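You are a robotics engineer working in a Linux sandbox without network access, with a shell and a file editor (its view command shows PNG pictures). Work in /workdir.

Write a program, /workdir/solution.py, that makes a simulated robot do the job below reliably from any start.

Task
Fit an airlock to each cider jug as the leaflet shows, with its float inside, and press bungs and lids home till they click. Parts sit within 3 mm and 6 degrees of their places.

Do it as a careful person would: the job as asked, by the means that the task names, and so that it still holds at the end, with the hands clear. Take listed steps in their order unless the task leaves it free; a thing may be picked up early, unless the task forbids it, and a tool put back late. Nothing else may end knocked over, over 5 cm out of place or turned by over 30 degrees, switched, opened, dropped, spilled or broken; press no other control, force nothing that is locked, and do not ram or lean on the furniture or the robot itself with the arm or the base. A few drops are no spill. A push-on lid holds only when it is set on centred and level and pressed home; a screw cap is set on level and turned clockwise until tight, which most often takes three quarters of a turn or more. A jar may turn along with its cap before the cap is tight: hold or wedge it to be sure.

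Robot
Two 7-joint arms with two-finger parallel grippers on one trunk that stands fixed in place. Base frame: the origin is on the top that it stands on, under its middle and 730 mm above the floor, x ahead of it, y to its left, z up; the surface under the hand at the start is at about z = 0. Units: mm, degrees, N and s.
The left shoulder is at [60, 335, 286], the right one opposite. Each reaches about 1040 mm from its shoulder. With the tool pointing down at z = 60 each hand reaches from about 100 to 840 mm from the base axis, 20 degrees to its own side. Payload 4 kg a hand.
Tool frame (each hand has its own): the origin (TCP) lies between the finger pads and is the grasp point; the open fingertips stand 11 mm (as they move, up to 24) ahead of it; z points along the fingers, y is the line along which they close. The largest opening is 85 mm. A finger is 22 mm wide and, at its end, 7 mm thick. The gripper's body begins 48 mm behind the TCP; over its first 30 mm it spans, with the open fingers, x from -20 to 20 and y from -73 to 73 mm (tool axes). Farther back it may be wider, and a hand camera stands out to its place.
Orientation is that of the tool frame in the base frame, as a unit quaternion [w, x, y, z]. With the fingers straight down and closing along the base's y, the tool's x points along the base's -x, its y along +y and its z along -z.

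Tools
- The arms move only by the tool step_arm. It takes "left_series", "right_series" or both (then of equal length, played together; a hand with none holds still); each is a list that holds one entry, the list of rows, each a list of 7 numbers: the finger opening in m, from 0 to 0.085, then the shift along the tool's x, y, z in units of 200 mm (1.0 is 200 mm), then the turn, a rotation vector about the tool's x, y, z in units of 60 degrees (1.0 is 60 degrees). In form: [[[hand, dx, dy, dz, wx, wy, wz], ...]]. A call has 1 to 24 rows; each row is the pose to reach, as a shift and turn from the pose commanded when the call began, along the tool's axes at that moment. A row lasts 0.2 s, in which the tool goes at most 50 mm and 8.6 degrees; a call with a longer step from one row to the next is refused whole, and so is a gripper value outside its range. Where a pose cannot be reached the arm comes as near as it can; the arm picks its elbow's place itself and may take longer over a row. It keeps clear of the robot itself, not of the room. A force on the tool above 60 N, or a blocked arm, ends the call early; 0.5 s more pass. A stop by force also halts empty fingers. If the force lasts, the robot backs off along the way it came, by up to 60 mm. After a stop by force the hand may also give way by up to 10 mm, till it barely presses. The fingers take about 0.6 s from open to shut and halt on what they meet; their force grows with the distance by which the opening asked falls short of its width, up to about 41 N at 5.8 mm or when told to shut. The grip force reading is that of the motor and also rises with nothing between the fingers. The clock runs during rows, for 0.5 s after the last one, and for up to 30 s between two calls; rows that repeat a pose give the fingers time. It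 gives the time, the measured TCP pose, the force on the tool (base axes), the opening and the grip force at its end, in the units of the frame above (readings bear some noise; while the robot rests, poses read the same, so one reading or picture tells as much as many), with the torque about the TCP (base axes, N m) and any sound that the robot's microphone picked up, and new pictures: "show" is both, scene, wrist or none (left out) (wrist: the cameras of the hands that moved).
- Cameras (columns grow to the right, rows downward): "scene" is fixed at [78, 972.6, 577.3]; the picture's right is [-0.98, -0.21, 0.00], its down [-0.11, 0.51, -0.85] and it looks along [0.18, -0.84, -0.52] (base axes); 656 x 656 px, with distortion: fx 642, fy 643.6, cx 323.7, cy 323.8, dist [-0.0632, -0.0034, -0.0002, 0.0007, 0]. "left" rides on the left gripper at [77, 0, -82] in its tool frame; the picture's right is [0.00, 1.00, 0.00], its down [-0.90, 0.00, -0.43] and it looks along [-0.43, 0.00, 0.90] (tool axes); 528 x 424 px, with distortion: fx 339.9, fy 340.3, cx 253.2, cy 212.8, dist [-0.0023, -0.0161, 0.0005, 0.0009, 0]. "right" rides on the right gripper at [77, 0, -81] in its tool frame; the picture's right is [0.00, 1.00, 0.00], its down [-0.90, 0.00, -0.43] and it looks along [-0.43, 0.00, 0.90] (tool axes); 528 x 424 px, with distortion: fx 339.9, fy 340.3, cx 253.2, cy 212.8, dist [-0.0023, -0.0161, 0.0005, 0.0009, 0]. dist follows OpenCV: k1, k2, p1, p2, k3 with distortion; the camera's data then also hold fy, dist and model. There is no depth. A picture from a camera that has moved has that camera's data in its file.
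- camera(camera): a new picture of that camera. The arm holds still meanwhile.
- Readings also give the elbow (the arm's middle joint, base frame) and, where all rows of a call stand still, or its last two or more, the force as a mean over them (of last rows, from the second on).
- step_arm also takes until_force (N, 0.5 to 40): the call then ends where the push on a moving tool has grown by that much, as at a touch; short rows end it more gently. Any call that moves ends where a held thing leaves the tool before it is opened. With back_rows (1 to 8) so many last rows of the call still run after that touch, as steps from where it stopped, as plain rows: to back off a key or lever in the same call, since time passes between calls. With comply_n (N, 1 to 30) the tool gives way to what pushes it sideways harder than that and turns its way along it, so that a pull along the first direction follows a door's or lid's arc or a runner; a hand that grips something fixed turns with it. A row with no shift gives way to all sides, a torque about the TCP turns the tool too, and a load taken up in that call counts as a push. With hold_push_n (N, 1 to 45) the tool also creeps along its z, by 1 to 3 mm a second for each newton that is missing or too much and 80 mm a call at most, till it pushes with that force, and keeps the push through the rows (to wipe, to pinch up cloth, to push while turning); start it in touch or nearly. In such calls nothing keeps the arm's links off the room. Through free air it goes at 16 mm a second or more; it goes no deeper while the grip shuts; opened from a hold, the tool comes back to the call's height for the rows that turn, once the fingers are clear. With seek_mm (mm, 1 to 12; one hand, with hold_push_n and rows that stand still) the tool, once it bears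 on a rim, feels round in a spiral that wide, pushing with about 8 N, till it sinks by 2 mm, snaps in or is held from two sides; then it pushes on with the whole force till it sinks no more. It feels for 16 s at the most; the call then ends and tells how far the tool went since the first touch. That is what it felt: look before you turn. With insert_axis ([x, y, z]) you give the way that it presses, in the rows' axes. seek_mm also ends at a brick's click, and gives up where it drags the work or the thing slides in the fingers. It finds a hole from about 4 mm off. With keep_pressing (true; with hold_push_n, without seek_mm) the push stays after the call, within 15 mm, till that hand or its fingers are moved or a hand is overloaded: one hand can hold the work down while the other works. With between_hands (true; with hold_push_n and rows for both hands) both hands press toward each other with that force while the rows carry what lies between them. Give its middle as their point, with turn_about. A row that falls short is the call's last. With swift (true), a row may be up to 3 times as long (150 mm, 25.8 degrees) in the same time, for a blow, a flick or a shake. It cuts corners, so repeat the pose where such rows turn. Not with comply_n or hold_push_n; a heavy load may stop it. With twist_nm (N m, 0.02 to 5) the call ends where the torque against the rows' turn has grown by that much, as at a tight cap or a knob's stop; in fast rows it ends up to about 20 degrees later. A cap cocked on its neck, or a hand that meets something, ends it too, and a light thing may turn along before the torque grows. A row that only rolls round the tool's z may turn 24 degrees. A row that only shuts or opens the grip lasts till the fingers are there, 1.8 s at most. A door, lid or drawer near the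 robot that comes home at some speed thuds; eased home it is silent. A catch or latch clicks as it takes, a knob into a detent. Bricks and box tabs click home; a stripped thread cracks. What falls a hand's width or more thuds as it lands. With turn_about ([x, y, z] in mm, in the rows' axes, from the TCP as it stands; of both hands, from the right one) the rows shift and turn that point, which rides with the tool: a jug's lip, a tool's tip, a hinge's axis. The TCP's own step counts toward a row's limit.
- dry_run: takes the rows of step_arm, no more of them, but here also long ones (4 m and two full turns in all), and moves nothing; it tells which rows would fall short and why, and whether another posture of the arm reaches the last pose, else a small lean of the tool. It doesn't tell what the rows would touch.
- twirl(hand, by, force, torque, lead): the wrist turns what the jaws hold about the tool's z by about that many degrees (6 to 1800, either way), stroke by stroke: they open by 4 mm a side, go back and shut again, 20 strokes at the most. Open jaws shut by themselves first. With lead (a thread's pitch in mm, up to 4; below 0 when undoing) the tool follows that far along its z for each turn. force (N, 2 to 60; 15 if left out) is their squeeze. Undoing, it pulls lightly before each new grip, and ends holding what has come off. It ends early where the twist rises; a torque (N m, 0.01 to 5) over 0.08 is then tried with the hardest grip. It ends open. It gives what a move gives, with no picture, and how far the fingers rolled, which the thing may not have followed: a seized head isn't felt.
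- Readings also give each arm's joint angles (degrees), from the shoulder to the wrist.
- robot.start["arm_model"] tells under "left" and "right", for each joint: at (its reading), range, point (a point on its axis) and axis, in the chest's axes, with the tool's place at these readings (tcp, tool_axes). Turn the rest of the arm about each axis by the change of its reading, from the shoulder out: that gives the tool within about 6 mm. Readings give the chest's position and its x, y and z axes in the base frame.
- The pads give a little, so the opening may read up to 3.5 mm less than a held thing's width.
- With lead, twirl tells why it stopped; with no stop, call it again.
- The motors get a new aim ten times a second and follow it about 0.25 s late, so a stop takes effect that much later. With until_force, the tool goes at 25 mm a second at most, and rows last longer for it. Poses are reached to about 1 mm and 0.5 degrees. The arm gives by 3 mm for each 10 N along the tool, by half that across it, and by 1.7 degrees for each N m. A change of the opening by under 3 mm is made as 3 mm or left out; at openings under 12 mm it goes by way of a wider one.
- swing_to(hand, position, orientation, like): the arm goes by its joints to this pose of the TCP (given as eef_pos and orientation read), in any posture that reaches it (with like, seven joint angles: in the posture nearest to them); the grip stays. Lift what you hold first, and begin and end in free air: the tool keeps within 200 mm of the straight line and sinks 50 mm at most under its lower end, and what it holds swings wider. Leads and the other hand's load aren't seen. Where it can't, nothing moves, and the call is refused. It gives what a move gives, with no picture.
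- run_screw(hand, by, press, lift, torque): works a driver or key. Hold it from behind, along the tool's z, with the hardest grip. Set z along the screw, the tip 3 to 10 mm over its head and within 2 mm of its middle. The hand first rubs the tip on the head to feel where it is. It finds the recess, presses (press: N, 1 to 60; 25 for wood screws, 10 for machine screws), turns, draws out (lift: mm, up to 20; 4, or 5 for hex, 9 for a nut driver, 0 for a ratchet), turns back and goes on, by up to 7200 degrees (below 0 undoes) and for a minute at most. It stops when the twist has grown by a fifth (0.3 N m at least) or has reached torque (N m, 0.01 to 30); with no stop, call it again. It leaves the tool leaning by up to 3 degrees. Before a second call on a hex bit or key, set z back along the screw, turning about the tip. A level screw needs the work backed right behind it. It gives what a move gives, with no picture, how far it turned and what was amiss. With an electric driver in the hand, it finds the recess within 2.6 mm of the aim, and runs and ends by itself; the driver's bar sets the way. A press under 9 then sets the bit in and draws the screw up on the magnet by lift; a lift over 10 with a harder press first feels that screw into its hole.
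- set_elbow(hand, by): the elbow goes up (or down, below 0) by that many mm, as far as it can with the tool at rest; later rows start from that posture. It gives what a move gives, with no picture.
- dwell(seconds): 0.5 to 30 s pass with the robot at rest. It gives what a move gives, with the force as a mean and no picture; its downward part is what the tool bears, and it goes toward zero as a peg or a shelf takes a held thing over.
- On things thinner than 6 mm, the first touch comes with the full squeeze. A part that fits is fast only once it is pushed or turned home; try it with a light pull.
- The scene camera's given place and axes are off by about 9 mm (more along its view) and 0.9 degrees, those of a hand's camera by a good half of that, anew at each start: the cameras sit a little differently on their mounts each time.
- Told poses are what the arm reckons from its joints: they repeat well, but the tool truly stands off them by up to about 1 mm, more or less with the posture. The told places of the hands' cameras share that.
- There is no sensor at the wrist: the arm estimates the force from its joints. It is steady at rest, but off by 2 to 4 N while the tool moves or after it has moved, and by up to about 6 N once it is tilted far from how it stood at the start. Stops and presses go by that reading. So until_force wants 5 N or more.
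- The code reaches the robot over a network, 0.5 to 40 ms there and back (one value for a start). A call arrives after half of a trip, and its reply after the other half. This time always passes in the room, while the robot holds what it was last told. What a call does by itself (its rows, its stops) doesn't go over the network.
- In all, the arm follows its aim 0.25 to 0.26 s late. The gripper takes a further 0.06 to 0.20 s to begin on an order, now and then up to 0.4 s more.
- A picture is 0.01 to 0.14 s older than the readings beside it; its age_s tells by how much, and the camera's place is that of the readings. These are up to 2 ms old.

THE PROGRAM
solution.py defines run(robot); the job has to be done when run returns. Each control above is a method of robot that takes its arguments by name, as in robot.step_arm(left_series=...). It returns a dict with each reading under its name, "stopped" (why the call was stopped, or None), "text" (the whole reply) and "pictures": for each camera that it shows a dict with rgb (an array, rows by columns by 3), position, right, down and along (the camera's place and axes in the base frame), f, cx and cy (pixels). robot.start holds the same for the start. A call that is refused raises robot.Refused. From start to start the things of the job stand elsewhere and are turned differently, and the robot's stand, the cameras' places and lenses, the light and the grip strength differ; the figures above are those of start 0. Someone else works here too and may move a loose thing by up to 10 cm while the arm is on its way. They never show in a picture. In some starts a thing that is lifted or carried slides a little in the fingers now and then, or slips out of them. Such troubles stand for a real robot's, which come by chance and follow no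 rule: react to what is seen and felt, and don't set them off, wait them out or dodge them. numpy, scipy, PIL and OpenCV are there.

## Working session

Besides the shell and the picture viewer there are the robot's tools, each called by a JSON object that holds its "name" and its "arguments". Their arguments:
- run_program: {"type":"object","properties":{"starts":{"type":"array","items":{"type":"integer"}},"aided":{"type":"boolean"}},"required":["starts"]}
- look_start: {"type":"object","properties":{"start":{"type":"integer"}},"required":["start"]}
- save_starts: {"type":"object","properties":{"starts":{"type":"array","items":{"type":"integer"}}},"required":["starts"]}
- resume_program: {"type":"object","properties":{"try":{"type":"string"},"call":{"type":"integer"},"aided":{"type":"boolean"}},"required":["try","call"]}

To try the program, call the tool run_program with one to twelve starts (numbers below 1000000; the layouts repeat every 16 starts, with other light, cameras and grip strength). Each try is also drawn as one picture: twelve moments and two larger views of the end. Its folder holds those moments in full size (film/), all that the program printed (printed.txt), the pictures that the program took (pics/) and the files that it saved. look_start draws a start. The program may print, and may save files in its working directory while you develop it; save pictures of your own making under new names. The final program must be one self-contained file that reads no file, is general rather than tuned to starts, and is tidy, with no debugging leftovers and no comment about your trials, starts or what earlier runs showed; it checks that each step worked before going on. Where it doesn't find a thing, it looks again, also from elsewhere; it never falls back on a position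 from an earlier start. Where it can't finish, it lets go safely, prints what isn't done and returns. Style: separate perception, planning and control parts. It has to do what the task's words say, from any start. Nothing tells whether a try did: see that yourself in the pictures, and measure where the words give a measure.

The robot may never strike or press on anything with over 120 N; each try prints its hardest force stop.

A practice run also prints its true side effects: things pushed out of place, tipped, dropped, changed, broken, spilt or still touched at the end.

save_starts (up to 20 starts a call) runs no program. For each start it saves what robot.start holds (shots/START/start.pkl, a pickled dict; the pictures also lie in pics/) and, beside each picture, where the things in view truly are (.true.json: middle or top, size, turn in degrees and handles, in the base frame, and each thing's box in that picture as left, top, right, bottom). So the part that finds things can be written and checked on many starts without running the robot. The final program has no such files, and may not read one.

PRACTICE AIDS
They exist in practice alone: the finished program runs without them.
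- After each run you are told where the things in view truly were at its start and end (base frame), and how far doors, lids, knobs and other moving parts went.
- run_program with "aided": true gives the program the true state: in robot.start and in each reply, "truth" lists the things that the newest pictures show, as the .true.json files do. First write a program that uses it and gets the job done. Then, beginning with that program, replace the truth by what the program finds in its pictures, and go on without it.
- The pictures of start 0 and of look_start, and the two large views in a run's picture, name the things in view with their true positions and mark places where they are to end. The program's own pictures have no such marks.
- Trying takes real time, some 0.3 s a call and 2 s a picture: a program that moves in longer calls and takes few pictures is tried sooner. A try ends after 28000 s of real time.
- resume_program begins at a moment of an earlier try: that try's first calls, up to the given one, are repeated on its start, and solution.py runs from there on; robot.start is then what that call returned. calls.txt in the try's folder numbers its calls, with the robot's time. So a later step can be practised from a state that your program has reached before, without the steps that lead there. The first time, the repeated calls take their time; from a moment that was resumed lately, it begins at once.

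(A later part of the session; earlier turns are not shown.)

```bash
cd /workdir && cat dev/src/30_scene.py dev/src/35_world.py
```

```text
# ======================================================================================
# Perception: finding the props and the parts
# ======================================================================================

TABLE_X, TABLE_Y = (20, 760), (-740, 900)
LEVEL = (4, 4, 1.5, 0, 0, 2)
LEAST_PROP_SUPPORT = 0.45


def best_fit(model, poses, views, slack, reach, **how):
    """The best supported of the fits that begin at these poses, or None without any."""
    fits = [fit(model, pose, views, slack, reach=reach, **how) for pose in poses]
    things = [Thing(model, pose, support(model, pose, views, how.get("screens", ())))
              for pose in fits]
    return max(things, key=lambda thing: thing.score, default=None)


def find_carrier(plan):
    poses = plan.search(CARRIER.curves, PLANK_Z, np.arange(0, 180, 2.0), 3, shrink=3)
    return best_fit(CARRIER, poses, plan.views, LEVEL, 5)


def find_leaflet(views, others):
    """The leaflet's print gives many points on its leaning face; its outline does the rest."""
    points = textured_points(views)
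    points = points[(points[:, 2] > 20) & (points[:, 2] < 270) & (clearance(points, others) > 25)]
    feet = []
    for yaw in np.arange(0, 360, 1.0):
        face = rotation(yaw * Z) @ rotation(LEAFLET_SLOPE * X)
        depths = points @ face[:, 2]
        close = np.abs(depths - depths[::3, None]) < 3
        feet += [(row.sum(), face, points[row]) for row in close[np.argsort(-close.sum(1))[:1]]]
    count, face, on_face = max(feet, key=lambda foot: foot[0], default=(0, None, None))
    if count < 12:
        return None
    middle = np.median(on_face, axis=0)
    middle += face[:, 2] * np.median((on_face - middle) @ face[:, 2])
    frame = Pose(middle - face[:, 1] * middle[2] / face[2, 1], face)
    poses = [frame @ Pose(x * X) for x in range(-200, 201, 2)]
    ranked = sorted(poses, key=lambda pose: -support(LEAFLET, pose, views))
    return best_fit(LEAFLET, ranked[:3], views, (4, 4, 0, 0, 0, 1), 4)


def find_props(plan):
    """The carrier, the two boards, the leaflet and the bench, as far as they are seen."""
    views = plan.views
    block = RACK.curves[RACK.curves.points[:, 2] == RACK_Z]
    rack = best_fit(RACK, plan.search(block, RACK_Z, np.arange(0, 360, 4.0), 3, shrink=2),
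                    views, LEVEL, 5)
    boards = [pose for pose in plan.search(BOARD.curves, BOARD_Z, np.arange(0, 180, 3.0), 12, 3)
              if rack is None or length(pose.p - rack.pose.p) > 150]
    found = [find_carrier(plan), rack, best_fit(BOARD, boards[:3], views, LEVEL, 5),
             best_fit(BENCH, plan.search(BENCH.curves, BENCH_Z, [0], 2, shrink=2), views,
                      (4, 4, 1, 0, 0, 0), 5)]
    props = [thing for thing in found if thing and thing.score > LEAST_PROP_SUPPORT]
    leaflet = find_leaflet(views, solids_of(props))
    return {thing.model.name: replace(thing, pose=thing.pose.shifted(-thing.pose.p[2] * Z))
            for thing in (*props, leaflet) if thing}


def saturation(lab):
    """Chroma over lightness, which stays the same in the shade."""
    return np.hypot(lab[..., 1], lab[..., 2]) / (lab[..., 0] + 16)


def hue(lab):
    return np.degrees(np.arctan2(lab[..., 2], lab[..., 1]))


def is_red(lab):
    return (saturation(lab) > 0.75) & (hue(lab) > 20) & (hue(lab) < 46)


def is_orange(lab):
    return (saturation(lab) > 0.63) & (hue(lab) > 46) & (hue(lab) < 68)


def is_pale(lab):
    return (saturation(lab) < 0.26) & (lab[..., 0] > 20)


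FLOORS = (0.0, BOARD_Z, RACK_Z, PLANK_Z)
COLOURS = {BUNG: is_orange, BODY: is_pale, FLOAT: is_pale, LID: is_red}
LEAST_SUPPORT = {BUNG: 0.45, BODY: 0.33, FLOAT: 0.42, LID: 0.45}


def colour_share(part, views, screens=()):
    """The share of the part's face that has its colour in the views."""
    core = part.solids[0]
    points = replace(core, half=0.6 * core.half).skin(6)
    hits = [np.zeros(10)]
    for view in views:
        seen = view.shows(points, screens)
        if seen.any():
            hits.append(COLOURS[part.model](view.sample(view.project(points[None, seen]))[0]))
    return float(np.concatenate(hits).mean())


def overlaps(part, solids):
    """Whether the wide end of a part would take up the same room as any of these solids."""
    core = part.solids[0]
    points = np.vstack([replace(core, half=share * core.half).skin(5) for share in (1, 0.5, 0.1)])
    return clearance(points, solids).min() < -3.5


def has_floor(place, height, solids):
    """Whether there is a surface of this height at the place, or right beside it."""
    return any(abs(floor_height(place + 8 * heading(yaw), solids) - height) < 1
               for yaw in range(0, 360, 90))


def guesses_by_colour(shape, plan, solids):
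    """Rough poses of a bung or a lid that are worth a fit, in groups for the same spot."""
    tilts = {BUNG: ((63, 20), (90, 20)), LID: ((25, 60), (155, 90), (90, 20))}[shape]
    for floor, (tilt, step) in product(FLOORS, ((0, 360), (180, 360), *tilts)):
        poses = [shape.resting(floor * Z, leaning(tilt, yaw)) for yaw in range(0, 360, step)]
        level = poses[0].outer(shape.solids[0].pose.p)[2]
        spots = [spot for spot in plan.blobs(COLOURS[shape], level, shape.radius)
                 if has_floor(spot, floor, solids)]
        yield from ([pose.shifted(spot) for pose in poses] for spot in spots[:6])


def guesses_by_outline(shape, plan, solids):
    """Rough poses of a body or a float, standing or lying, each in a group of its own."""
    top = ring(shape.radius - 0.5, 0, spacing=1.5)
    lying = shape.resting(ZERO, X)
    outline = shape.seen_from(lying.inner(2000 * Z))
    outline = Curves(lying.outer(outline.points), outline.tangents @ lying.R.T, outline.look)
    yaws = np.arange(0, 360 if shape is BODY else 180, 7.5)
    for floor in FLOORS:
        if shape is BODY:
            foot = RACKED_BODY_Z if floor == RACK_Z else floor
            stands = [(Z, foot, foot + shape.height),
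                      (-Z, floor, floor + 2 * shape.solids[0].half[2])]
        else:
            stands = [(Z, floor, floor + shape.height)]
        poses = [shape.resting(spot.p + lowest * Z, axis) for axis, lowest, level in stands
                 for spot in plan.search(top, level - 0.5, [0], 8)]
        poses += [spot.shifted(floor * Z) @ lying
                  for spot in plan.search(outline, floor + shape.radius, yaws, 12)]
        yield from ([pose] for pose in poses if has_floor(pose.outer(shape.middle), floor, solids))


def nearest_views(point, views, screens, count):
    showing = [view for view in views if view.shows(point, screens)]
    return sorted(showing, key=lambda view: length(view.camera.p - point))[:count]


def settle(shape, poses, views, screens):
    """Fit a part to the views from the likeliest of these poses; None if it isn't there."""
    views = nearest_views(poses[0].outer(shape.middle), views, screens, 5)
    if len(views) < 2 or colour_share(Thing(shape, poses[0]), views, screens) < 0.3:
        return None
    how = dict(pivot=shape.middle, screens=screens)
    if len(poses) > 3:
        rough = [best_fit(shape, [pose], views[:2], (3, 3, 1, 3, 3, 6), 3, **how) for pose in poses]
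        poses = [thing.pose for thing in sorted(rough, key=lambda thing: -thing.score)[:3]]
    part = best_fit(shape, poses, views, (3, 3, 2, 2, 2, 5), 3, **how)
    if part.score < LEAST_SUPPORT[shape] or colour_share(part, views, screens) < 0.5:
        return None
    return part


def closed_top(part, views, screens):
    """Above 0 if a float's top is its closed end, below 0 if not; near 0 if the views can't tell.

    The hollow end is much darker than the wall beside it.
    """
    votes = []
    for sign, centre in ((1, part.pose.outer(FLOAT.height * Z)), (-1, part.pose.p)):
        for view in views:
            sight = unit(view.camera.p - centre)
            facing = sign * part.pose.z @ sight
            face = centre + 4 * unit(sight - part.pose.z * (sight @ part.pose.z))
            if facing > 0.25 and view.shows(face, screens):
                rim = centre + ring(9.8, 0).points @ part.pose.R.T
                pixels = view.project(np.vstack([face, part.middle, rim]))
                lightness = view.sample(pixels[None])[0, :, 0]
                ratio = lightness[0] / np.percentile(lightness[1:], 90)
                votes.append(sign * facing * np.clip((ratio - 0.6) / 0.2, -1, 1))
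    return float(np.sum(votes))


def upside_down(part):
    return Thing(part.model, part.pose.turned(rotation(180 * part.pose.R[:, 0]), part.middle),
                 part.score)


def at_rest(part, solids):
    """The part without the small tilt and the small gap to its floor that a fit leaves."""
    pose = part.pose
    for axis in (Z, -Z, unit(pose.z * vec(1, 1, 0))):
        if angle_between(pose.z, axis) < 4.5:
            pose = pose.turned(turn_onto(pose.z, axis), part.middle)
    floor = floor_height(part.middle, solids)
    floors = vec(0, floor, RACKED_BODY_Z if abs(floor - RACK_Z) < 1 else floor)
    gap = min(part.model.lowest(pose) - floors, key=abs)
    return replace(part, pose=pose.shifted(-gap * Z) if abs(gap) < 4 else pose)


def find_parts(shape, plan, solids, known=()):
    """The loose parts of this shape that the plan shows among solids, best seen first."""
    guesses = guesses_by_colour if shape in (BUNG, LID) else guesses_by_outline
    groups = [[part.pose] for part in known]
    groups += [poses for poses in guesses(shape, plan, solids)
               if not all(overlaps(Thing(shape, pose), solids) for pose in poses)]
    fits = [settle(shape, poses, plan.views, solids) for poses in groups]
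    parts = []
    for part in sorted(filter(None, fits), key=lambda part: -part.score):
        if not overlaps(part, solids + solids_of(parts)):
            if shape is FLOAT and closed_top(part, plan.views, solids) < 0:
                part = upside_down(part)
            parts.append(at_rest(part, solids))
    return parts
# ======================================================================================
# Perception: close views, and what is known of the work
# ======================================================================================

ORDER = (BUNG, BODY, FLOAT, LID)
SEAT_Z = {BUNG: 138.0, BODY: 133.0, FLOAT: 173.0, LID: 214.0}
LEAST_CLOSE_SUPPORT = 0.3
FAIR_MARGIN, SURE_MARGIN = 0.07, 0.15       # over the least support of a part's shape
STANDS = ("carrier", "rack", "board")


def refit(part, views, slack, screens, limit=5.0):
    """The part as close views show it; None if it isn't within the limit of where it should be."""
    seen = best_fit(part.model, [part.pose], views, slack, 6, pivot=part.model.middle,
                    screens=screens)
    there = (seen.score > LEAST_CLOSE_SUPPORT and length(seen.middle - part.middle) < limit
             and colour_share(seen, views, screens) > 0.2)
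    return seen if there else None


def find_in_hand(held, views):
    """The held part in the tool's frame; between flat pads it can only slide and swing.

    One camera tells distance poorly, so a slide is believed only if it fits clearly better.
    """
    views = [view.from_the_hand() for view in views]
    model, opening = held.model, views[0].opening
    if model is BUNG and opening > 1.6 * BUNG.radius:
        model = Squeezed(BUNG, vec(1, (opening + 0.3) / (2 * BUNG.radius), 1))
    pads = (fingertip(opening) - 8) * Z
    pivot, sliding = held.pose.inner(pads), (3, 0.2, 3, 0.3, 4, 0.3)
    poses = [held.pose.turned(rotation(swing * Y), pads).shifted(vec(x, 0, z))
             for x, z, swing in product((0, -4, 4), (0, -4, 4, 8), (0, -12, 12))]
    rough = sorted((best_fit(model, [pose], views[-1:], sliding, 6, pivot=pivot) for pose in poses),
                   key=lambda thing: -thing.score)
    slid = best_fit(model, [thing.pose for thing in rough[:3]], views, sliding, 4, pivot=pivot)
    kept = best_fit(model, [held.pose], views, (1.5, 0.2, 0.2, 0.3, 0.5, 0.3), 4, pivot=pivot)
    seen = replace(kept if kept.score > slid.score - 0.14 else slid, model=held.model)
    return seen if seen.score > LEAST_CLOSE_SUPPORT else None


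def is_gone(prop, views, screens):
    """Whether the views show enough of a prop's place to tell that it isn't there."""
    shown = sum(len(visible_curves(prop.model, prop.pose, view, screens).look) for view in views)
    if shown < 0.5 * len(prop.model.curves.look):
        return False
    seen = best_fit(prop.model, [prop.pose], views, (2, 2, 1.5, 0, 0, 0.5), 4, screens=screens)
    points = prop.model.curves.points
    shifts = (seen.pose.outer(points) - prop.pose.outer(points))[:, :2]
    return seen.score < LEAST_PROP_SUPPORT or length(shifts).max() > 3.5


def is_same(old, new):
    return length(old.middle - new.middle) < 4 and abs(old.pose.z @ new.pose.z) > 0.98


def needs_inspection(part):
    """Whether a loose part lies askew or was seen poorly, and so wants a closer look."""
    plain = part.pose.z[2] > 0.98 and part.score > LEAST_SUPPORT[part.model] + SURE_MARGIN
    return not (plain or part.inspected)


class World:
    """The props, the loose parts, and which parts each jug has got."""

    def __init__(self):
        self.props = {}
        self.loose = []
        self.fitted = []    # (shape, jug)

    def seated(self, shape, jug):
        return Thing(shape, self.props["carrier"].pose @ Pose(vec(jug, 0, SEAT_Z[shape])))

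    def fitted_parts(self):
        return [self.seated(shape, jug) for shape, jug in self.fitted]

    def loose_parts(self, shape):
        return [part for part in self.loose if part.model is shape]

    def open_jugs(self, shape):
        return [jug for jug in JUGS if (shape, jug) not in self.fitted]

    def fixed_solids(self):
        return solids_of([*self.props.values(), *self.fitted_parts()])

    def solids(self, but=None):
        things = (*self.props.values(), *self.fitted_parts(), *self.loose)
        return solids_of(thing for thing in things if thing is not but)

    def table_spots(self):
        """Spots among the work or close beside it, and so well in from the table's edges."""
        spots = np.array([(x, y, 0.0) for x in range(150, 600, 30) for y in range(-750, 900, 30)])
        stands = [self.props[name].pose.p for name in STANDS if name in self.props]
        return spots[length(spots[:, None] - stands).min(axis=1) < 250]

    def update(self, views, x=TABLE_X, y=TABLE_Y, held=None):
        """Take in what the views show of this part of the table, while a shape may be held."""
        plan = Plan(views, np.clip(x, *TABLE_X), np.clip(y, *TABLE_Y))
        self.update_props(plan)
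        for shape in ORDER:
            known = self.loose_parts(shape)
            self.loose = [part for part in self.loose if part not in known]
            wanted = len(self.open_jugs(shape)) - (shape is held)
            if wanted:
                solids = [*self.solids(), *FIXTURES]
                unseen = [part for part in known
                          if len(nearest_views(part.middle, views, solids, 2)) < 2]
                found = find_parts(shape, plan, solids + solids_of(unseen),
                                   [part for part in known if part not in unseen])
                found = [next((old for old in known if old.inspected and is_same(old, part)), part)
                         for part in found]
                self.loose += sorted(unseen + found, key=lambda part: -part.score)[:wanted]

    def note_inspected(self, place):
        """What close views of this place didn't bear out isn't there."""
        for part in [part for part in self.loose if length((part.middle - place)[:2]) < 40]:
            part.inspected = True
            if part.score < LEAST_SUPPORT[part.model] + FAIR_MARGIN:
                self.loose.remove(part)

    def update_props(self, plan):
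        gone = [name for name, prop in self.props.items() if name in STANDS
                and is_gone(prop, plan.views, self.solids(but=prop))]
        if gone or not self.is_known:
            for name, prop in find_props(plan).items():
                old = self.props.get(name)
                if old and name == "carrier" and old.pose.R[:, 0] @ prop.pose.R[:, 0] < 0:
                    prop.pose = prop.pose.turned(rotation(180 * Z), prop.pose.p)
                if old is None or name in gone:
                    self.props[name] = prop

    @property
    def is_known(self):
        return "carrier" in self.props and "leaflet" in self.props

    def screens_for(self, jug):
        return solids_of(self.seated(*fit) for fit in self.fitted if fit[1] != jug)

    def find_seat(self, shape, jug, views):
        """Where close views put the foot of this shape in a jug; None if they don't show it.

        The carrier's known place follows what is seen.
        """
        carrier, screens = self.props["carrier"], self.screens_for(jug)
        if shape is BUNG:
            seen = best_fit(CARRIER, [carrier.pose], views, LEVEL, 6, screens=screens)
            if seen.score < LEAST_PROP_SUPPORT:
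                return None
            seat = seen.pose.outer(vec(jug, 0, SEAT_Z[BUNG]))
        else:
            base = BUNG if shape is BODY else BODY
            seen = refit(self.seated(base, jug), views, (1.5, 1.5, 1, 1, 1, 0), screens)
            if seen is None:
                return None
            top = seen.pose.outer(base.height * Z)
            seat = top + (SEAT_Z[shape] - SEAT_Z[base] - base.height) * Z
        carrier.pose = carrier.pose.shifted((seat - self.seated(shape, jug).pose.p) * vec(1, 1, 0))
        return seat

    def find_seated(self, shape, jug, views):
        """The part that the views show in this seat, or None. A float hides the cup's tube."""
        seen = refit(self.seated(shape, jug), views, (2, 2, 1.5, 1.5, 1.5, 0),
                     self.screens_for(jug) + self.props["carrier"].solids, limit=4.0)
        if seen and shape is FLOAT:
            tube = best_fit(TUBE, [self.seated(BODY, jug).pose], views, (1, 1, 0.5, 0, 0, 0), 3)
            seen = seen if seen.score > tube.score else None
        return seen if seen and angle_between(seen.pose.z, Z) < 6 else None
```

```bash
cd /workdir && sed -n 1,340p dev/src/40_planning.py
```

```text
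# ======================================================================================
# Planning: the arms' postures, the room that they need, and routes
# ======================================================================================

UPPER_ARM, FOREARM, WRIST = 420.8, 314.4, 309.5
FINGERS_DOWN = np.diag([-1.0, 1, -1])
JOINTS_LEAST = vec(-150, -50, -170, 14, -165, 14, -168)
JOINTS_MOST = vec(150, 110, 170, 143.5, 165, 114, 168)
EASE_LEAST = vec(40, 15, 10, 25, 40, 16, 20)
EASE_MOST = vec(75, 15, 10, 12, 40, 12, 20)
SWING_MARGIN = 25.0
HIGHEST_RISE = 520.0
SWING_HEIGHT = 120.0    # over any loose part, wherever it may have been put


@dataclass(frozen=True, eq=False)
class Posture:
    side: str
    joints: np.ndarray
    elbow: np.ndarray
    tool: Pose

    @classmethod
    def of(cls, side, joints):
        s = SIDES[side]
        upper = Rotation.from_euler("ZYZ", joints[:3] * vec(-s, 1, s), degrees=True).as_matrix()
        fore = upper @ rotation(joints[3] * Y)
        hand = fore @ Rotation.from_euler("ZYZ", joints[4:] * vec(s, 1, s) + vec(0, 0, 180),
                                          degrees=True).as_matrix()
        elbow = shoulder(side) + UPPER_ARM * upper[:, 2]
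        return cls(side, joints, elbow,
                   Pose(elbow + FOREARM * fore[:, 2] + WRIST * hand[:, 2], hand))

    @classmethod
    def reaching(cls, side, tool):
        """The posture with the elbow up that puts the tool there, or None."""
        s, wrist = SIDES[side], tool.p - WRIST * tool.z - shoulder(side)
        cosine = (wrist @ wrist - UPPER_ARM ** 2 - FOREARM ** 2) / (2 * UPPER_ARM * FOREARM)
        if abs(cosine) >= 1:
            return None
        bend, swing = np.arccos(cosine), np.arctan2(wrist[1], wrist[0])
        lean = (np.arctan2(length(wrist[:2]), wrist[2])
                - np.arctan2(FOREARM * np.sin(bend), UPPER_ARM + FOREARM * cosine))
        hand = Rotation.from_euler("ZY", [swing, lean + bend]).as_matrix().T @ tool.R
        joints = np.degrees([-s * swing, lean, 0, bend, s * np.arctan2(hand[1, 2], hand[0, 2]),
                             np.arccos(np.clip(hand[2, 2], -1, 1)),
                             s * np.arctan2(-hand[2, 1], hand[2, 0])])
        if np.any(joints < JOINTS_LEAST) or np.any(joints > JOINTS_MOST):
            return None
        upper = np.sin(lean) * heading(np.degrees(swing)) + np.cos(lean) * Z
        return cls(side, joints, shoulder(side) + UPPER_ARM * upper, tool)

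    @property
    def strain(self):
        """0 with all joints well within their ranges, and 0.5 for each that is at its end."""
        spare = np.minimum((self.joints - JOINTS_LEAST) / EASE_LEAST,
                           (JOINTS_MOST - self.joints) / EASE_MOST)
        return 0.5 * float(np.sum(np.maximum(0, 1 - spare) ** 2))

    @property
    def bones(self):
        """The ends of the upper arm, the forearm and the wrist."""
        wrist = self.tool.p - WRIST * self.tool.z
        return ((self.elbow + 0.6 * (shoulder(self.side) - self.elbow), self.elbow),
                (self.elbow, wrist), (wrist, self.tool.p - 220 * self.tool.z))

    def solids(self, opening):
        limbs = [cylinder(52, (-40, length(b - a) + 40)).placed(Pose(a, axes_along(b - a)))
                 for a, b in self.bones]
        return limbs + [solid.placed(self.tool) for solid in hand_solids(opening)]

    def effort(self, other):
        """What it costs to go from here to another posture."""
        return 0.0012 * float(np.abs(self.joints - other.joints).max())

    def towards(self, other, share):
        return Posture.of(self.side, self.joints + share * (other.joints - self.joints))


def hub(posture):
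    """An easy posture high over the table, with the same roll of the hand."""
    return Posture.of(posture.side, vec(0, 5, 0, 85, 0, 80, posture.joints[6]))


def parked(side):
    s = SIDES[side]
    return Posture.reaching(side, Pose(vec(230, s * 640, 430),
                                       rotation((s * 60 - 180) * Z) @ FINGERS_DOWN))


@cache
def hand_skin(opening):
    """Points all over the hand, and the margin that each one needs."""
    points = np.vstack([solid.skin(6 if solid.half.max() < 20 else 13)
                        for solid in hand_solids(opening)])
    return points, np.interp(points[:, 2] - fingertip(opening), (-110, -38, -12), (4, 2, 0.8))


def poses_along(path, spacing):
    poses = [path[0]]
    for a, b in zip(path, path[1:]):
        n = max(1, int(np.ceil(length(b.p - a.p) / spacing)))
        turn = rotvec_of(b.R @ a.R.T)
        poses += [Pose(a.p + (b.p - a.p) * k / n, rotation(turn * k / n) @ a.R)
                  for k in range(1, n + 1)]
    return poses


class Room:
    """One arm, with the solids that it carries, among the solids that it has to keep clear of."""

    NEAR = 30.0

    def __init__(self, now, things, load=(), margin=SWING_MARGIN):
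        self.now, self.side, self.things, self.load = now, now.side, list(things), list(load)
        self.margin = margin
        solids = [TABLE, *FIXTURES, *things]
        columns = zip(*((s.pose.p, s.pose.R, s.half, s.round) for s in solids))
        self.centres, self.turns, self.halves, self.rounded = map(np.array, columns)
        self.tops = self.centres[:, 2] + np.sum(np.abs(self.turns[:, 2]) * self.halves, axis=1)
        self.load_skin = np.vstack([np.zeros((0, 3)), *(solid.skin(6) for solid in load)])

    def among(self, more):
        return Room(self.now, self.things + more, self.load)

    def carrying(self, load):
        return Room(self.now, self.things, load)

    def with_less_margin(self):
        return Room(self.now, self.things, self.load, self.margin / 3)

    def distances(self, points, which=slice(None)):
        local = (points - self.centres[which, None]) @ self.turns[which]
        return solid_distance(local, self.halves[which, None], self.rounded[which, None])

    def gaps(self, posture, opening):
        """For each solid, how much room is left beyond the margins (up to NEAR)."""
        limbs = [a + np.outer(np.arange(n + 1) / n, b - a)
                 for (a, b), n in zip(posture.bones, (4, 6, 2))]
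        cores = posture.tool.outer(np.outer((40, -20, -80, -150), Z))
        rough = self.distances(np.vstack([cores, *limbs]))
        gaps = np.minimum(rough[:, len(cores):].min(axis=1) - 62, self.NEAR)
        near = (rough[:, :len(cores)] - vec(62, 85, 110, 115)).min(axis=1) < self.NEAR
        skin, margins = hand_skin(round(opening))
        fine = self.distances(posture.tool.outer(np.vstack([skin, self.load_skin])), near)
        fine -= np.r_[margins, np.ones(len(self.load_skin))]
        gaps[near] = np.minimum(gaps[near], fine.min(axis=1))
        return gaps

    def crowding(self, path, opening, at=None):
        """How tight it is on straight moves through these tool poses; inf if they can't be made.

        Being close to the floor doesn't count, nor to what is stacked at the place of work.
        """
        postures = [Posture.reaching(self.side, tool) for tool in poses_along(path, 22)]
        if not all(postures) or any(np.abs(a.joints - b.joints).max() > 25
                                    for a, b in zip(postures, postures[1:])):
            return np.inf
        least = np.inf
        for posture in postures:
            least = np.minimum(least, self.gaps(posture, opening))
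            if least.min() < 0:
                return np.inf
        counts = self.tops > BOARD_Z + 3
        if at is not None:
            counts &= length(self.centres[:, :2] - at[:2]) > 10
        return (0.8 * float(np.sum(np.maximum(0, 1 - least[counts] / 11) ** 2))
                + 0.5 * max(posture.strain for posture in postures))

    def is_open(self, posture, opening):
        """Whether the arm is in free air."""
        points = np.vstack([hand_skin(round(opening))[0], self.load_skin])
        return (posture.tool.outer(points)[:, 2].min() > SWING_HEIGHT
                and self.gaps(posture, opening).min() > self.margin)

    def can_swing(self, a, b, opening):
        count = int(np.abs(a.joints - b.joints) @ vec(1, 1, 1, 1, 0.5, 0.5, 0.15) / 3) + 2
        order = sorted(np.linspace(0, 1, count + 1)[1:-1], key=lambda share: abs(share - 0.5))
        return all(self.is_open(a.towards(b, share), opening) for share in order)

    def open_above(self, posture, opening):
        """The postures in free air that lie straight above this one, or at it."""
        for rise in (0, 20, 40, 65, 90, 115, 145, 175, 210, 250, 310):
            if rise and posture.tool.p[2] + rise > HIGHEST_RISE:
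                return
            above = Posture.reaching(self.side, posture.tool.shifted(rise * Z)) if rise else posture
            if above and self.is_open(above, opening):
                yield above
            elif rise and (above is None or self.gaps(above, opening).min() < 0):
                return

    def leads_out(self, posture, opening):
        return self.is_open(posture, opening) and self.can_swing(posture, hub(posture), opening)

    def way_out(self, posture, opening):
        """The lowest posture above this one from which the arm can swing to its hub, or None."""
        return next((above for above in self.open_above(posture, opening)
                     if self.leads_out(above, opening)), None)

    def access(self, tool, opening):
        """0 if the arm can come down to this pose from its hub, else inf."""
        posture = Posture.reaching(self.side, tool)
        return 0.0 if posture and self.way_out(posture, opening) else np.inf

    def route(self, goal, opening):
        """The postures to swing through: the arm rises to the first, and sinks from the last.

        The lowest route is taken; None if there is none.
        """
        ends = sorted(product(self.open_above(self.now, opening), self.open_above(goal, opening)),
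                      key=lambda pair: pair[0].tool.p[2] + pair[1].tool.p[2])
        for a, b in ends:
            if self.can_swing(a, b, opening):
                return [a, b]
        a, b = self.way_out(self.now, opening), self.way_out(goal, opening)
        if a and b and self.can_swing(hub(a), hub(b), opening):
            return [a, hub(a), hub(b), b]
        return None


@dataclass(frozen=True, eq=False)
class Choice:
    """A posture for a step, the fingers' opening on the way there, and what speaks against it."""
    cost: float
    posture: Posture
    opening: float

    @property
    def tool(self):
        return self.posture.tool


def choices(room, tools, opening, cost=lambda tool: 0.0):
    """Those of the tool poses that the arm reaches, with the costs that are quick to tell."""
    postures = filter(None, (Posture.reaching(room.side, tool) for tool in tools))
    return [Choice(cost(p.tool) + 0.5 * p.strain + room.now.effort(p), p, opening)
            for p in postures]


def cheapest(options, *further_costs, indifference=0.08):
    """The best option, if any; the further costs are only worked out where they can matter."""
    best, least = None, np.inf
    for option in sorted(options, key=lambda option: option.cost):
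        cost = option.cost
        if cost > least - indifference:
            break
        for further_cost in further_costs:
            cost += further_cost(option) if cost < least else 0
        if cost < least:
            best, least = replace(option, cost=cost), cost
    return best


def cost_of(option):
    return option.cost if option else np.inf


def spun(frame, step=15):
    """The frame at all its turns about its own z."""
    return [frame @ Pose(ZERO, rotation(turn * Z)) for turn in np.arange(0, 360, step)]


# ======================================================================================
# Planning: where to look from
# ======================================================================================

# For each arm: where the camera stands, the spot of the table that it looks at, and its roll.
SURVEY = {
    "left": (((300, 640, 420), (330, 600), -20), ((470, 600, 500), (400, 580), -120),
             ((480, 470, 420), (360, 480), -210), ((400, 400, 540), (380, 420), -270),
             ((480, 300, 420), (370, 320), -190), ((340, 200, 480), (380, 240), -100),
             ((460, 80, 420), (340, 120), -250)),
    "right": (((300, 220, 440), (330, 200), -30), ((460, 100, 520), (380, 100), -120),
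              ((470, -40, 420), (330, -60), -200), ((300, -120, 540), (320, -100), -260),
              ((460, -240, 420), (320, -240), -170), ((360, -400, 500), (300, -370), -90),
              ((420, -560, 420), (290, -480), -250))}
UNSEEN = box((130, 800), (-800, 900), (0, 270))


def station(eye, target, roll):
    """The tool's pose that puts the camera at the eye, looking at the target."""
    return Pose(eye, axes_along(target - eye, heading(roll + 90))) @ CAMERA_MOUNT.inverse()


def survey_postures(side):
    return [Posture.reaching(side, station(vec(*eye), vec(*spot, 0), roll))
            for eye, spot, roll in SURVEY[side]]


def in_sight(points, tool, solids):
    """Which points the camera would show with the tool at this pose."""
    camera = tool @ CAMERA_MOUNT
    local = camera.inner(points)
    seen = np.all(np.abs(local[:, :2]) < local[:, 2:] * vec(0.68, 0.53), axis=1)
    rays, distance = unit(points - camera.p), length(points - camera.p)
    for solid in solids:
        seen &= solid.entry(camera.p, rays) > distance
    return seen


def plan_looks_around(room, target, screens, distance, tilts, opening, count):
    """Postures that show the target from different sides, in the order to go through them."""
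    options = []
    for tilt, yaw in product(tilts, range(0, 360, 30)):
        eye = target + distance * leaning(tilt, yaw)
        if all(solid.entry(eye, unit(target - eye)) > distance - 25 for solid in screens):
            options += choices(room, [station(eye, target, roll) for roll in range(0, 360, 30)],
                               opening)
    chosen, sights, last = [], [], room.now

    def sight(option):
        return (option.tool @ CAMERA_MOUNT).z

    def cost(option):
        spread = min((angle_between(sight(option), other) for other in sights), default=90)
        return option.posture.strain + 2 * last.effort(option.posture) - min(spread, 60) / 60

    for _ in range(count):
        best = cheapest([replace(option, cost=cost(option)) for option in options],
                        lambda option: 0 if room.leads_out(option.posture, opening) else np.inf)
        if best is None:
            break
        last = best.posture
        chosen.append(last)
        sights.append(sight(best))
    return chosen


def plan_close_looks(room, hover, mouth, opening):
    """Two tool poses near the hover that show the mouth, past the fingers and their load."""
    rim = mouth + ring(17, 0, spacing=7).points
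    across = unit(hover.R[:, 1] * vec(1, 1, 0))
    tools = [hover.shifted(a * across + b * np.cross(across, Z) + c * Z)
             for a, b, c in product((-65, -35, 0, 35, 65), (-110, -75, -45, 0, 45, 75, 110),
                                    (0, 35, 70))]

    def sight(tool):
        return (tool @ CAMERA_MOUNT).p - mouth

    def cost(tool):
```

```bash
cd /workdir && sed -n 341,650p dev/src/40_planning.py
```

```text
        hand = [solid.grown(2).placed(tool) for solid in (*finger_solids(opening), *room.load)]
        return (3 * (1 - in_sight(rim, tool, hand).mean()) + length(sight(tool)) / 200
                + angle_between(sight(tool), Z) / 150 + length(tool.p - hover.p) / 500)

    options = choices(room, tools, opening, cost)
    first = cheapest(options, lambda option: room.crowding([option.tool, hover], opening),
                     lambda option: room.access(option.tool, opening))
    if first is None:
        return []
    second = cheapest([option for option in options
                       if angle_between(sight(option.tool), sight(first.tool)) > 20],
                      lambda option: room.crowding([first.tool, option.tool, hover], opening))
    return [option.tool for option in (first, second) if option]


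# ======================================================================================
# Planning: grasps, and how each part gets to its jug
# ======================================================================================

@dataclass(frozen=True)
class Handling:
    """How a kind of part is taken and set in."""
    from_top: tuple     # how far the pads may reach along it, from its top
    from_foot: tuple    # and from its foot
    mouth_z: float      # the height of the opening that it goes into
    finger_z: float     # the lowest that the fingers may go there
    loose: float        # how far above its seat it rests until it is pressed home; 0 if it isn't
    gap: float          # how far above that it is let go; below 0 where it is felt to rest
    play: float         # the step in which it is tried to one side when it doesn't go in
    squeeze: float      # how far under its width the fingers are sent


HANDLING = {BUNG: Handling((11.5, 18), (12,), NECK_Z, NECK_Z + 2.0, 1.0, -1.5, 1.5, 6.5),
            BODY: Handling((28, 40, 52), (26, 56), 165.0, 172.0, 0.0, -1.5, 1.5, 4.0),
            FLOAT: Handling((11, 16, 22), (13, 19), 223.0, 225.0, 0.0, 0.0, 1.5, 4.0),
            LID: Handling((10.5,), (10.5,), 223.0, 205.0, 1.0, 2.0, 1.0, 4.0)}
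LEANS = (0, 10, -10, 20, -20, 30, -30, 45, -45, 60, -60, 75, -75, 82, -82, 90, -90)
BACK_OFF = 65.0
HOVER = 25.0
RELEASE_GAP = 10.0


@dataclass(frozen=True, eq=False)
class Grasp:
    cost: float
    tool: Pose      # in the part's frame
    width: float
    skew: tuple = (0, 0, 0)     # a turn of the open hand, which the part follows as it closes

    @property
    def is_lengthwise(self):
        return abs(self.tool.R[2, 1]) > 0.5

    @property
    def lean(self):
        """The angle to the part's top; below 0 where the camera would hang under the hand."""
        return float(np.degrees(np.arctan2(self.tool.R[2, 0], -self.tool.R[2, 2])))


@cache
def pinches_across(shape, from_top):
    """Grasps across a part, the hand coming from one end and leaning by up to a right angle."""
    heights = np.arange(0.25, shape.height, 0.5)
    radii = np.interp(heights, *np.array(shape.profile).T[::-1])
    end = Pose(shape.height * Z) if from_top else Pose(ZERO, rotation(180 * Y))
    reaches = HANDLING[shape].from_top if from_top else HANDLING[shape].from_foot
    found = []
    for (rank, reach), lean in product(enumerate(reaches), LEANS):
        radius = radii[np.abs(heights - end.p[2]) < reach].max()
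        tip, turn = fingertip(2 * radius), rotation(lean * Y) @ FINGERS_DOWN
        for depth in (3, 7) if lean else (7,):
            pinch = depth * -turn[2, 2] + PAD_HALF_WIDTH * abs(turn[2, 0]) - reach
            tool = end @ Pose(pinch * Z - (tip - depth) * turn[:, 2], turn)
            axis = tool.inner(np.outer(heights[radii > radius - 0.3], Z))
            contact = 0.5 * np.sum((np.abs(axis[:, 0]) < PAD_HALF_WIDTH - 1.5)
                                   & (axis[:, 2] < tip - 1.5))
            if contact >= 4:
                found.append(Grasp(0.1 * bool(lean) + 0.01 * abs(lean) + 0.15 * rank
                                   + 0.07 * max(0, 8 - contact) + 0.03 * (7 - depth),
                                   tool, 2 * radius))
    return sorted(found, key=lambda grasp: grasp.cost)


@cache
def pinches_of_ends(shape):
    """Grasps along a part; if it is too long for the hand, along its wide end, past its stem."""
    width, beside = shape.height, -2.0
    if width > WIDE_OPEN - 20:
        width, beside = 2 * shape.solids[0].half[2], shape.solids[1].half[0] + 2.5
    tcp = vec(beside + fingertip(width), 0, shape.height - width / 2)
    return [Grasp(2.0 + abs(aside) / 20, Pose(tcp + aside * Y, axes_along(-X, way * Y)), width)
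            for aside, way in product((0, 5, -5), (1, -1))]


@cache
def skew_pinches(shape):
    """Grasps for tight spots: the usual ones, a little to one side and askew."""
    random, found = np.random.default_rng(0), []
    across = [*pinches_across(shape, True), *pinches_across(shape, False)]
    for usual in (pinches_of_ends(shape), across) * 150:
        grasp = usual[random.integers(len(usual))]
        shift = random.uniform((-4, 0, -2), (4, 0, 0))
        skew = random.uniform(-1, 1, 3) * vec(12 * grasp.is_lengthwise, 0, 22)
        found.append(Grasp(length(skew) / 20 + length(shift) / 10, grasp.tool @ Pose(shift),
                           grasp.width, tuple(skew)))
    return found


def backed_off(tool):
    return tool.shifted(-BACK_OFF * tool.z)


def lifted(tool, part, room):
    """Where the tool goes after a grasp. An upright part goes straight up, as it may stand in
    a hole, but drifts away from anything tall that it stands against."""
    if part.pose.z[2] < 0.98:
        return backed_off(tool)
    skin = part.solids[0].skin(6) + BACK_OFF * Z
    drifts = [ZERO, *(10 * heading(yaw) for yaw in range(0, 360, 45))]
    drift = max(drifts, key=lambda drift: min(room.distances(skin + drift).min(), 6))
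    return tool.shifted(BACK_OFF * Z + drift)


def plan_pick(room, part, grasp, steepest=65):
    """The best of the turns about the part at which this grasp can be made."""
    frame = Pose(part.pose.p, axes_along(part.pose.z, Z if abs(part.pose.z[2]) < 0.99 else X))
    hand = grasp.tool @ Pose(ZERO, rotation(grasp.skew))
    tools = [pose @ hand for pose in spun(frame, 15 if abs(frame.z[2]) > 0.5 else 7.5)]
    tools = [tool for tool in tools if angle_between(tool.z, -Z) <= steepest]
    options = choices(room, tools, grasp.width + 18,
                      lambda tool: 0.8 * (angle_between(tool.z, -Z) / steepest) ** 2)
    options += [replace(option, cost=option.cost + 0.2, opening=grasp.width + 8)
                for option in options]
    around, loaded = room.among(part.solids), room.carrying(held_solids(part.model, grasp))
    return cheapest(
        options,
        lambda o: around.crowding([o.tool, backed_off(o.tool)], o.opening),
        lambda o: 0.3 * room.crowding([o.tool, lifted(o.tool, part, room)], grasp.width),
        lambda o: around.access(backed_off(o.tool), o.opening),
        lambda o: loaded.access(lifted(o.tool, part, room), grasp.width))


def held_solids(shape, grasp):
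    return Thing(shape, grasp.tool.inverse()).solids


def release_height(shape, grasp):
    """How low the part's foot can be brought in its seat while it is held like this."""
    pads = np.array([(x, 0, fingertip(grasp.width) - back)
                     for x in (-PAD_HALF_WIDTH, PAD_HALF_WIDTH) for back in (0, 20)])
    handling = HANDLING[shape]
    return max(SEAT_Z[shape] + handling.loose,
               handling.finger_z - grasp.tool.outer(pads)[:, 2].min())


def hover_over(release, shape, grasp):
    """The tool's pose that holds the part a little above the mouth of its seat."""
    return release.shifted((HANDLING[shape].mouth_z + HOVER - release_height(shape, grasp)) * Z)


def plan_place(room, seat, grasp):
    """The best of the turns about a seat at which the part can be let go there."""
    shape = seat.model
    foot_z = release_height(shape, grasp)
    if foot_z > HANDLING[shape].mouth_z - 3 or grasp.is_lengthwise or not -40 < grasp.lean < 100:
        return None
    frame = Pose(vec(*seat.pose.p[:2], foot_z), seat.pose.R)
    options = choices(room, [pose @ grasp.tool for pose in spun(frame)], grasp.width + RELEASE_GAP)
    loaded = room.carrying(held_solids(shape, grasp))
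    return cheapest(
        options,
        lambda o: room.crowding([o.tool, o.tool.shifted(BACK_OFF * Z)], o.opening, at=frame.p),
        lambda o: loaded.access(hover_over(o.tool, shape, grasp), grasp.width))


@dataclass(frozen=True, eq=False)
class Errand:
    """A part to fetch: with which arm and grasp, and for which jug."""
    cost: float
    part: Thing
    side: str
    grasp: Grasp
    jug: int


class Errands:
    """The ways in which the parts of one shape can get to the open jugs.

    room_for(side, part) gives an arm's room, without that part.
    """

    def __init__(self, world, shape, room_for):
        self.shape, self.parts, self.jugs = shape, world.loose_parts(shape), world.open_jugs(shape)
        room = cache(room_for)
        self.pick = cache(lambda side, part, grasp: plan_pick(room(side, part), part, grasp))
        self.place = cache(lambda side, jug, grasp: plan_place(room(side, None),
                                                               world.seated(shape, jug), grasp))

    def best(self, part, jug, grasps, extra, *costs):
        return cheapest([Errand(grasp.cost + extra, part, side, grasp, jug)
                         for grasp, side in product(grasps, SIDES)],
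                        *costs, lambda e: cost_of(self.pick(e.side, e.part, e.grasp)),
                        indifference=0.15)

    def direct(self, part, jug):
        """The hand that picks the part up sets it in."""
        return self.best(part, jug, pinches_across(self.shape, True), 0,
                         lambda e: cost_of(self.place(e.side, e.jug, e.grasp)))

    def roundabout(self, part, jug):
        """The part is taken as it can be, to be handed over or laid in the open."""
        by_foot = [*pinches_across(self.shape, False), *pinches_of_ends(self.shape)]
        usual = min(self.best(part, jug, by_foot, 5 + (jug == 0)),
                    self.best(part, jug, pinches_across(self.shape, True), 7), key=cost_of)
        return usual or self.best(part, jug, skew_pinches(self.shape), 15)

    def is_handy(self, part):
        return any(self.direct(part, jug) for jug in self.jugs)

    def first(self):
        """The next errand, chosen so that the other parts are left jugs that suit them."""
        table = {pair: self.direct(*pair) or self.roundabout(*pair)
                 for pair in product(self.parts, self.jugs)}
        rounds = [[table[pair] for pair in zip(self.parts, order)]
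                  for order in permutations(self.jugs)]
        easiest = min(rounds, key=lambda errands: sum(min(cost_of(e), 50) for e in errands))
        return min(easiest, key=cost_of)


def placing_grasps(room, seats):
    """The best few grasps with which this arm could set a part into one of the seats."""
    return [grasp for grasp in pinches_across(seats[0].model, True)[:12]
            if any(plan_place(room, seat, grasp) for seat in seats)]


def plan_taking(room, part, grasps):
    """The first of the grasps with which a part can be taken from the other hand, and the pick."""
    picks = ((grasp, plan_pick(room, part, grasp, steepest=120)) for grasp in grasps)
    return next(((grasp, pick) for grasp, pick in picks if pick), None)


def plan_offer(room, held, opening, taker_room, grasps):
    """Where to hold a part out so that the other hand can take it with one of the grasps."""
    top = held.pose.outer((held.model.height + 10) * Z)
    if not grasps or clearance(top, hand_solids(opening)) < 8:
        return None
    s = SIDES[room.side]
    frames = [Pose(vec(380, y, 400), axes_along(leaning(tilt, yaw)))
              for y, tilt, yaw in product((0, 120 * s), (90, 50), (-90 * s, -115 * s))]
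    tools = [pose @ held.pose.inverse() for frame in frames for pose in spun(frame, 30)]

    def taking_cost(option):
        taking = plan_taking(taker_room.among(option.posture.solids(opening)),
                             Thing(held.model, option.tool @ held.pose), grasps)
        return max(0.0, taking[0].cost + taking[1].cost - 1.5) if taking else np.inf

    return cheapest(choices(room, tools, opening),
                    lambda o: 0 if room.leads_out(o.posture, opening) else np.inf,
                    lambda o: room.crowding([o.tool, backed_off(o.tool)], opening), taking_cost)


def plan_press(room, seat):
    """The shut fingertips, straight down on the top of a part in its seat."""
    top = Pose(seat.pose.outer(seat.model.height * Z))
    tips = [Pose(ZERO, rotation(lean * Y) @ FINGERS_DOWN)
            @ Pose(-vec(-np.sign(lean) * PAD_HALF_WIDTH, 0, fingertip(0))) for lean in (0, 8, -8)]
    return cheapest(
        choices(room, [pose @ tip for pose, tip in product(spun(top), tips)], 0.0,
                lambda tool: angle_between(tool.z, -Z) / 8),
        lambda o: room.crowding([o.tool.shifted(2 * Z), o.tool.shifted(40 * Z)], 0.0, at=top.p),
        lambda o: 0 if Posture.reaching(room.side, o.tool.shifted(-15 * Z)) else 2,
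        lambda o: room.access(o.tool.shifted(HOVER * Z), 0.0))


def plan_set_down(room, held, opening, spots, is_handy):
    """The best of these spots, with the part just above it and tilted as it will come to rest.

    It is turned so that is_handy(part) holds, if that can be.
    """
    def awkwardness(turn):
        tilt = angle_between(turn @ held.pose.z, Z)
        return angle_between(turn[:, 2], -Z) / 120 + min(
            min(abs(tilt - rest) / 15, 2) + rest / 180 for rest in RESTING_TILTS[held.model])

    turns = [FINGERS_DOWN @ rotation(lean * Y) for lean in range(-60, 61, 2)]
    opened, empty = min(opening + RELEASE_GAP, WIDE_OPEN), room.carrying([])
    skin = np.vstack([hand_skin(round(opening))[0], room.load_skin])
    free = clearance(spots + 5 * Z, [*FIXTURES, *room.things])
    costs = np.maximum(0, 140 - free) / 40 + length(spots - vec(350, 0, 0)) / 700

    def best_spot(yaw):
        options = []
        for i, turn in product(np.argsort(costs)[:50], (min(turns, key=awkwardness), FINGERS_DOWN)):
            tool = Pose(spots[i] + (1.5 - (skin @ turn[2]).min()) * Z, rotation(yaw * Z) @ turn)
            options += choices(room, [tool], opened, lambda tool: costs[i] + awkwardness(turn))
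        return cheapest(options, lambda o: empty.crowding([o.tool, backed_off(o.tool)], opened),
                        lambda o: room.access(backed_off(o.tool), opening))

    return cheapest(filter(None, map(best_spot, range(0, 360, 45))),
                    lambda o: 0 if is_handy(Thing(held.model, o.tool @ held.pose)) else 2)


def search_pattern(step):
    """Offsets to try in turn: none, then one step to each side, then a little more diagonally."""
    return [ZERO, *(step * heading(yaw) for yaw in (0, 180, 90, 270)),
            *(1.5 * step * heading(yaw) for yaw in (45, 225, 135, 315))]
```

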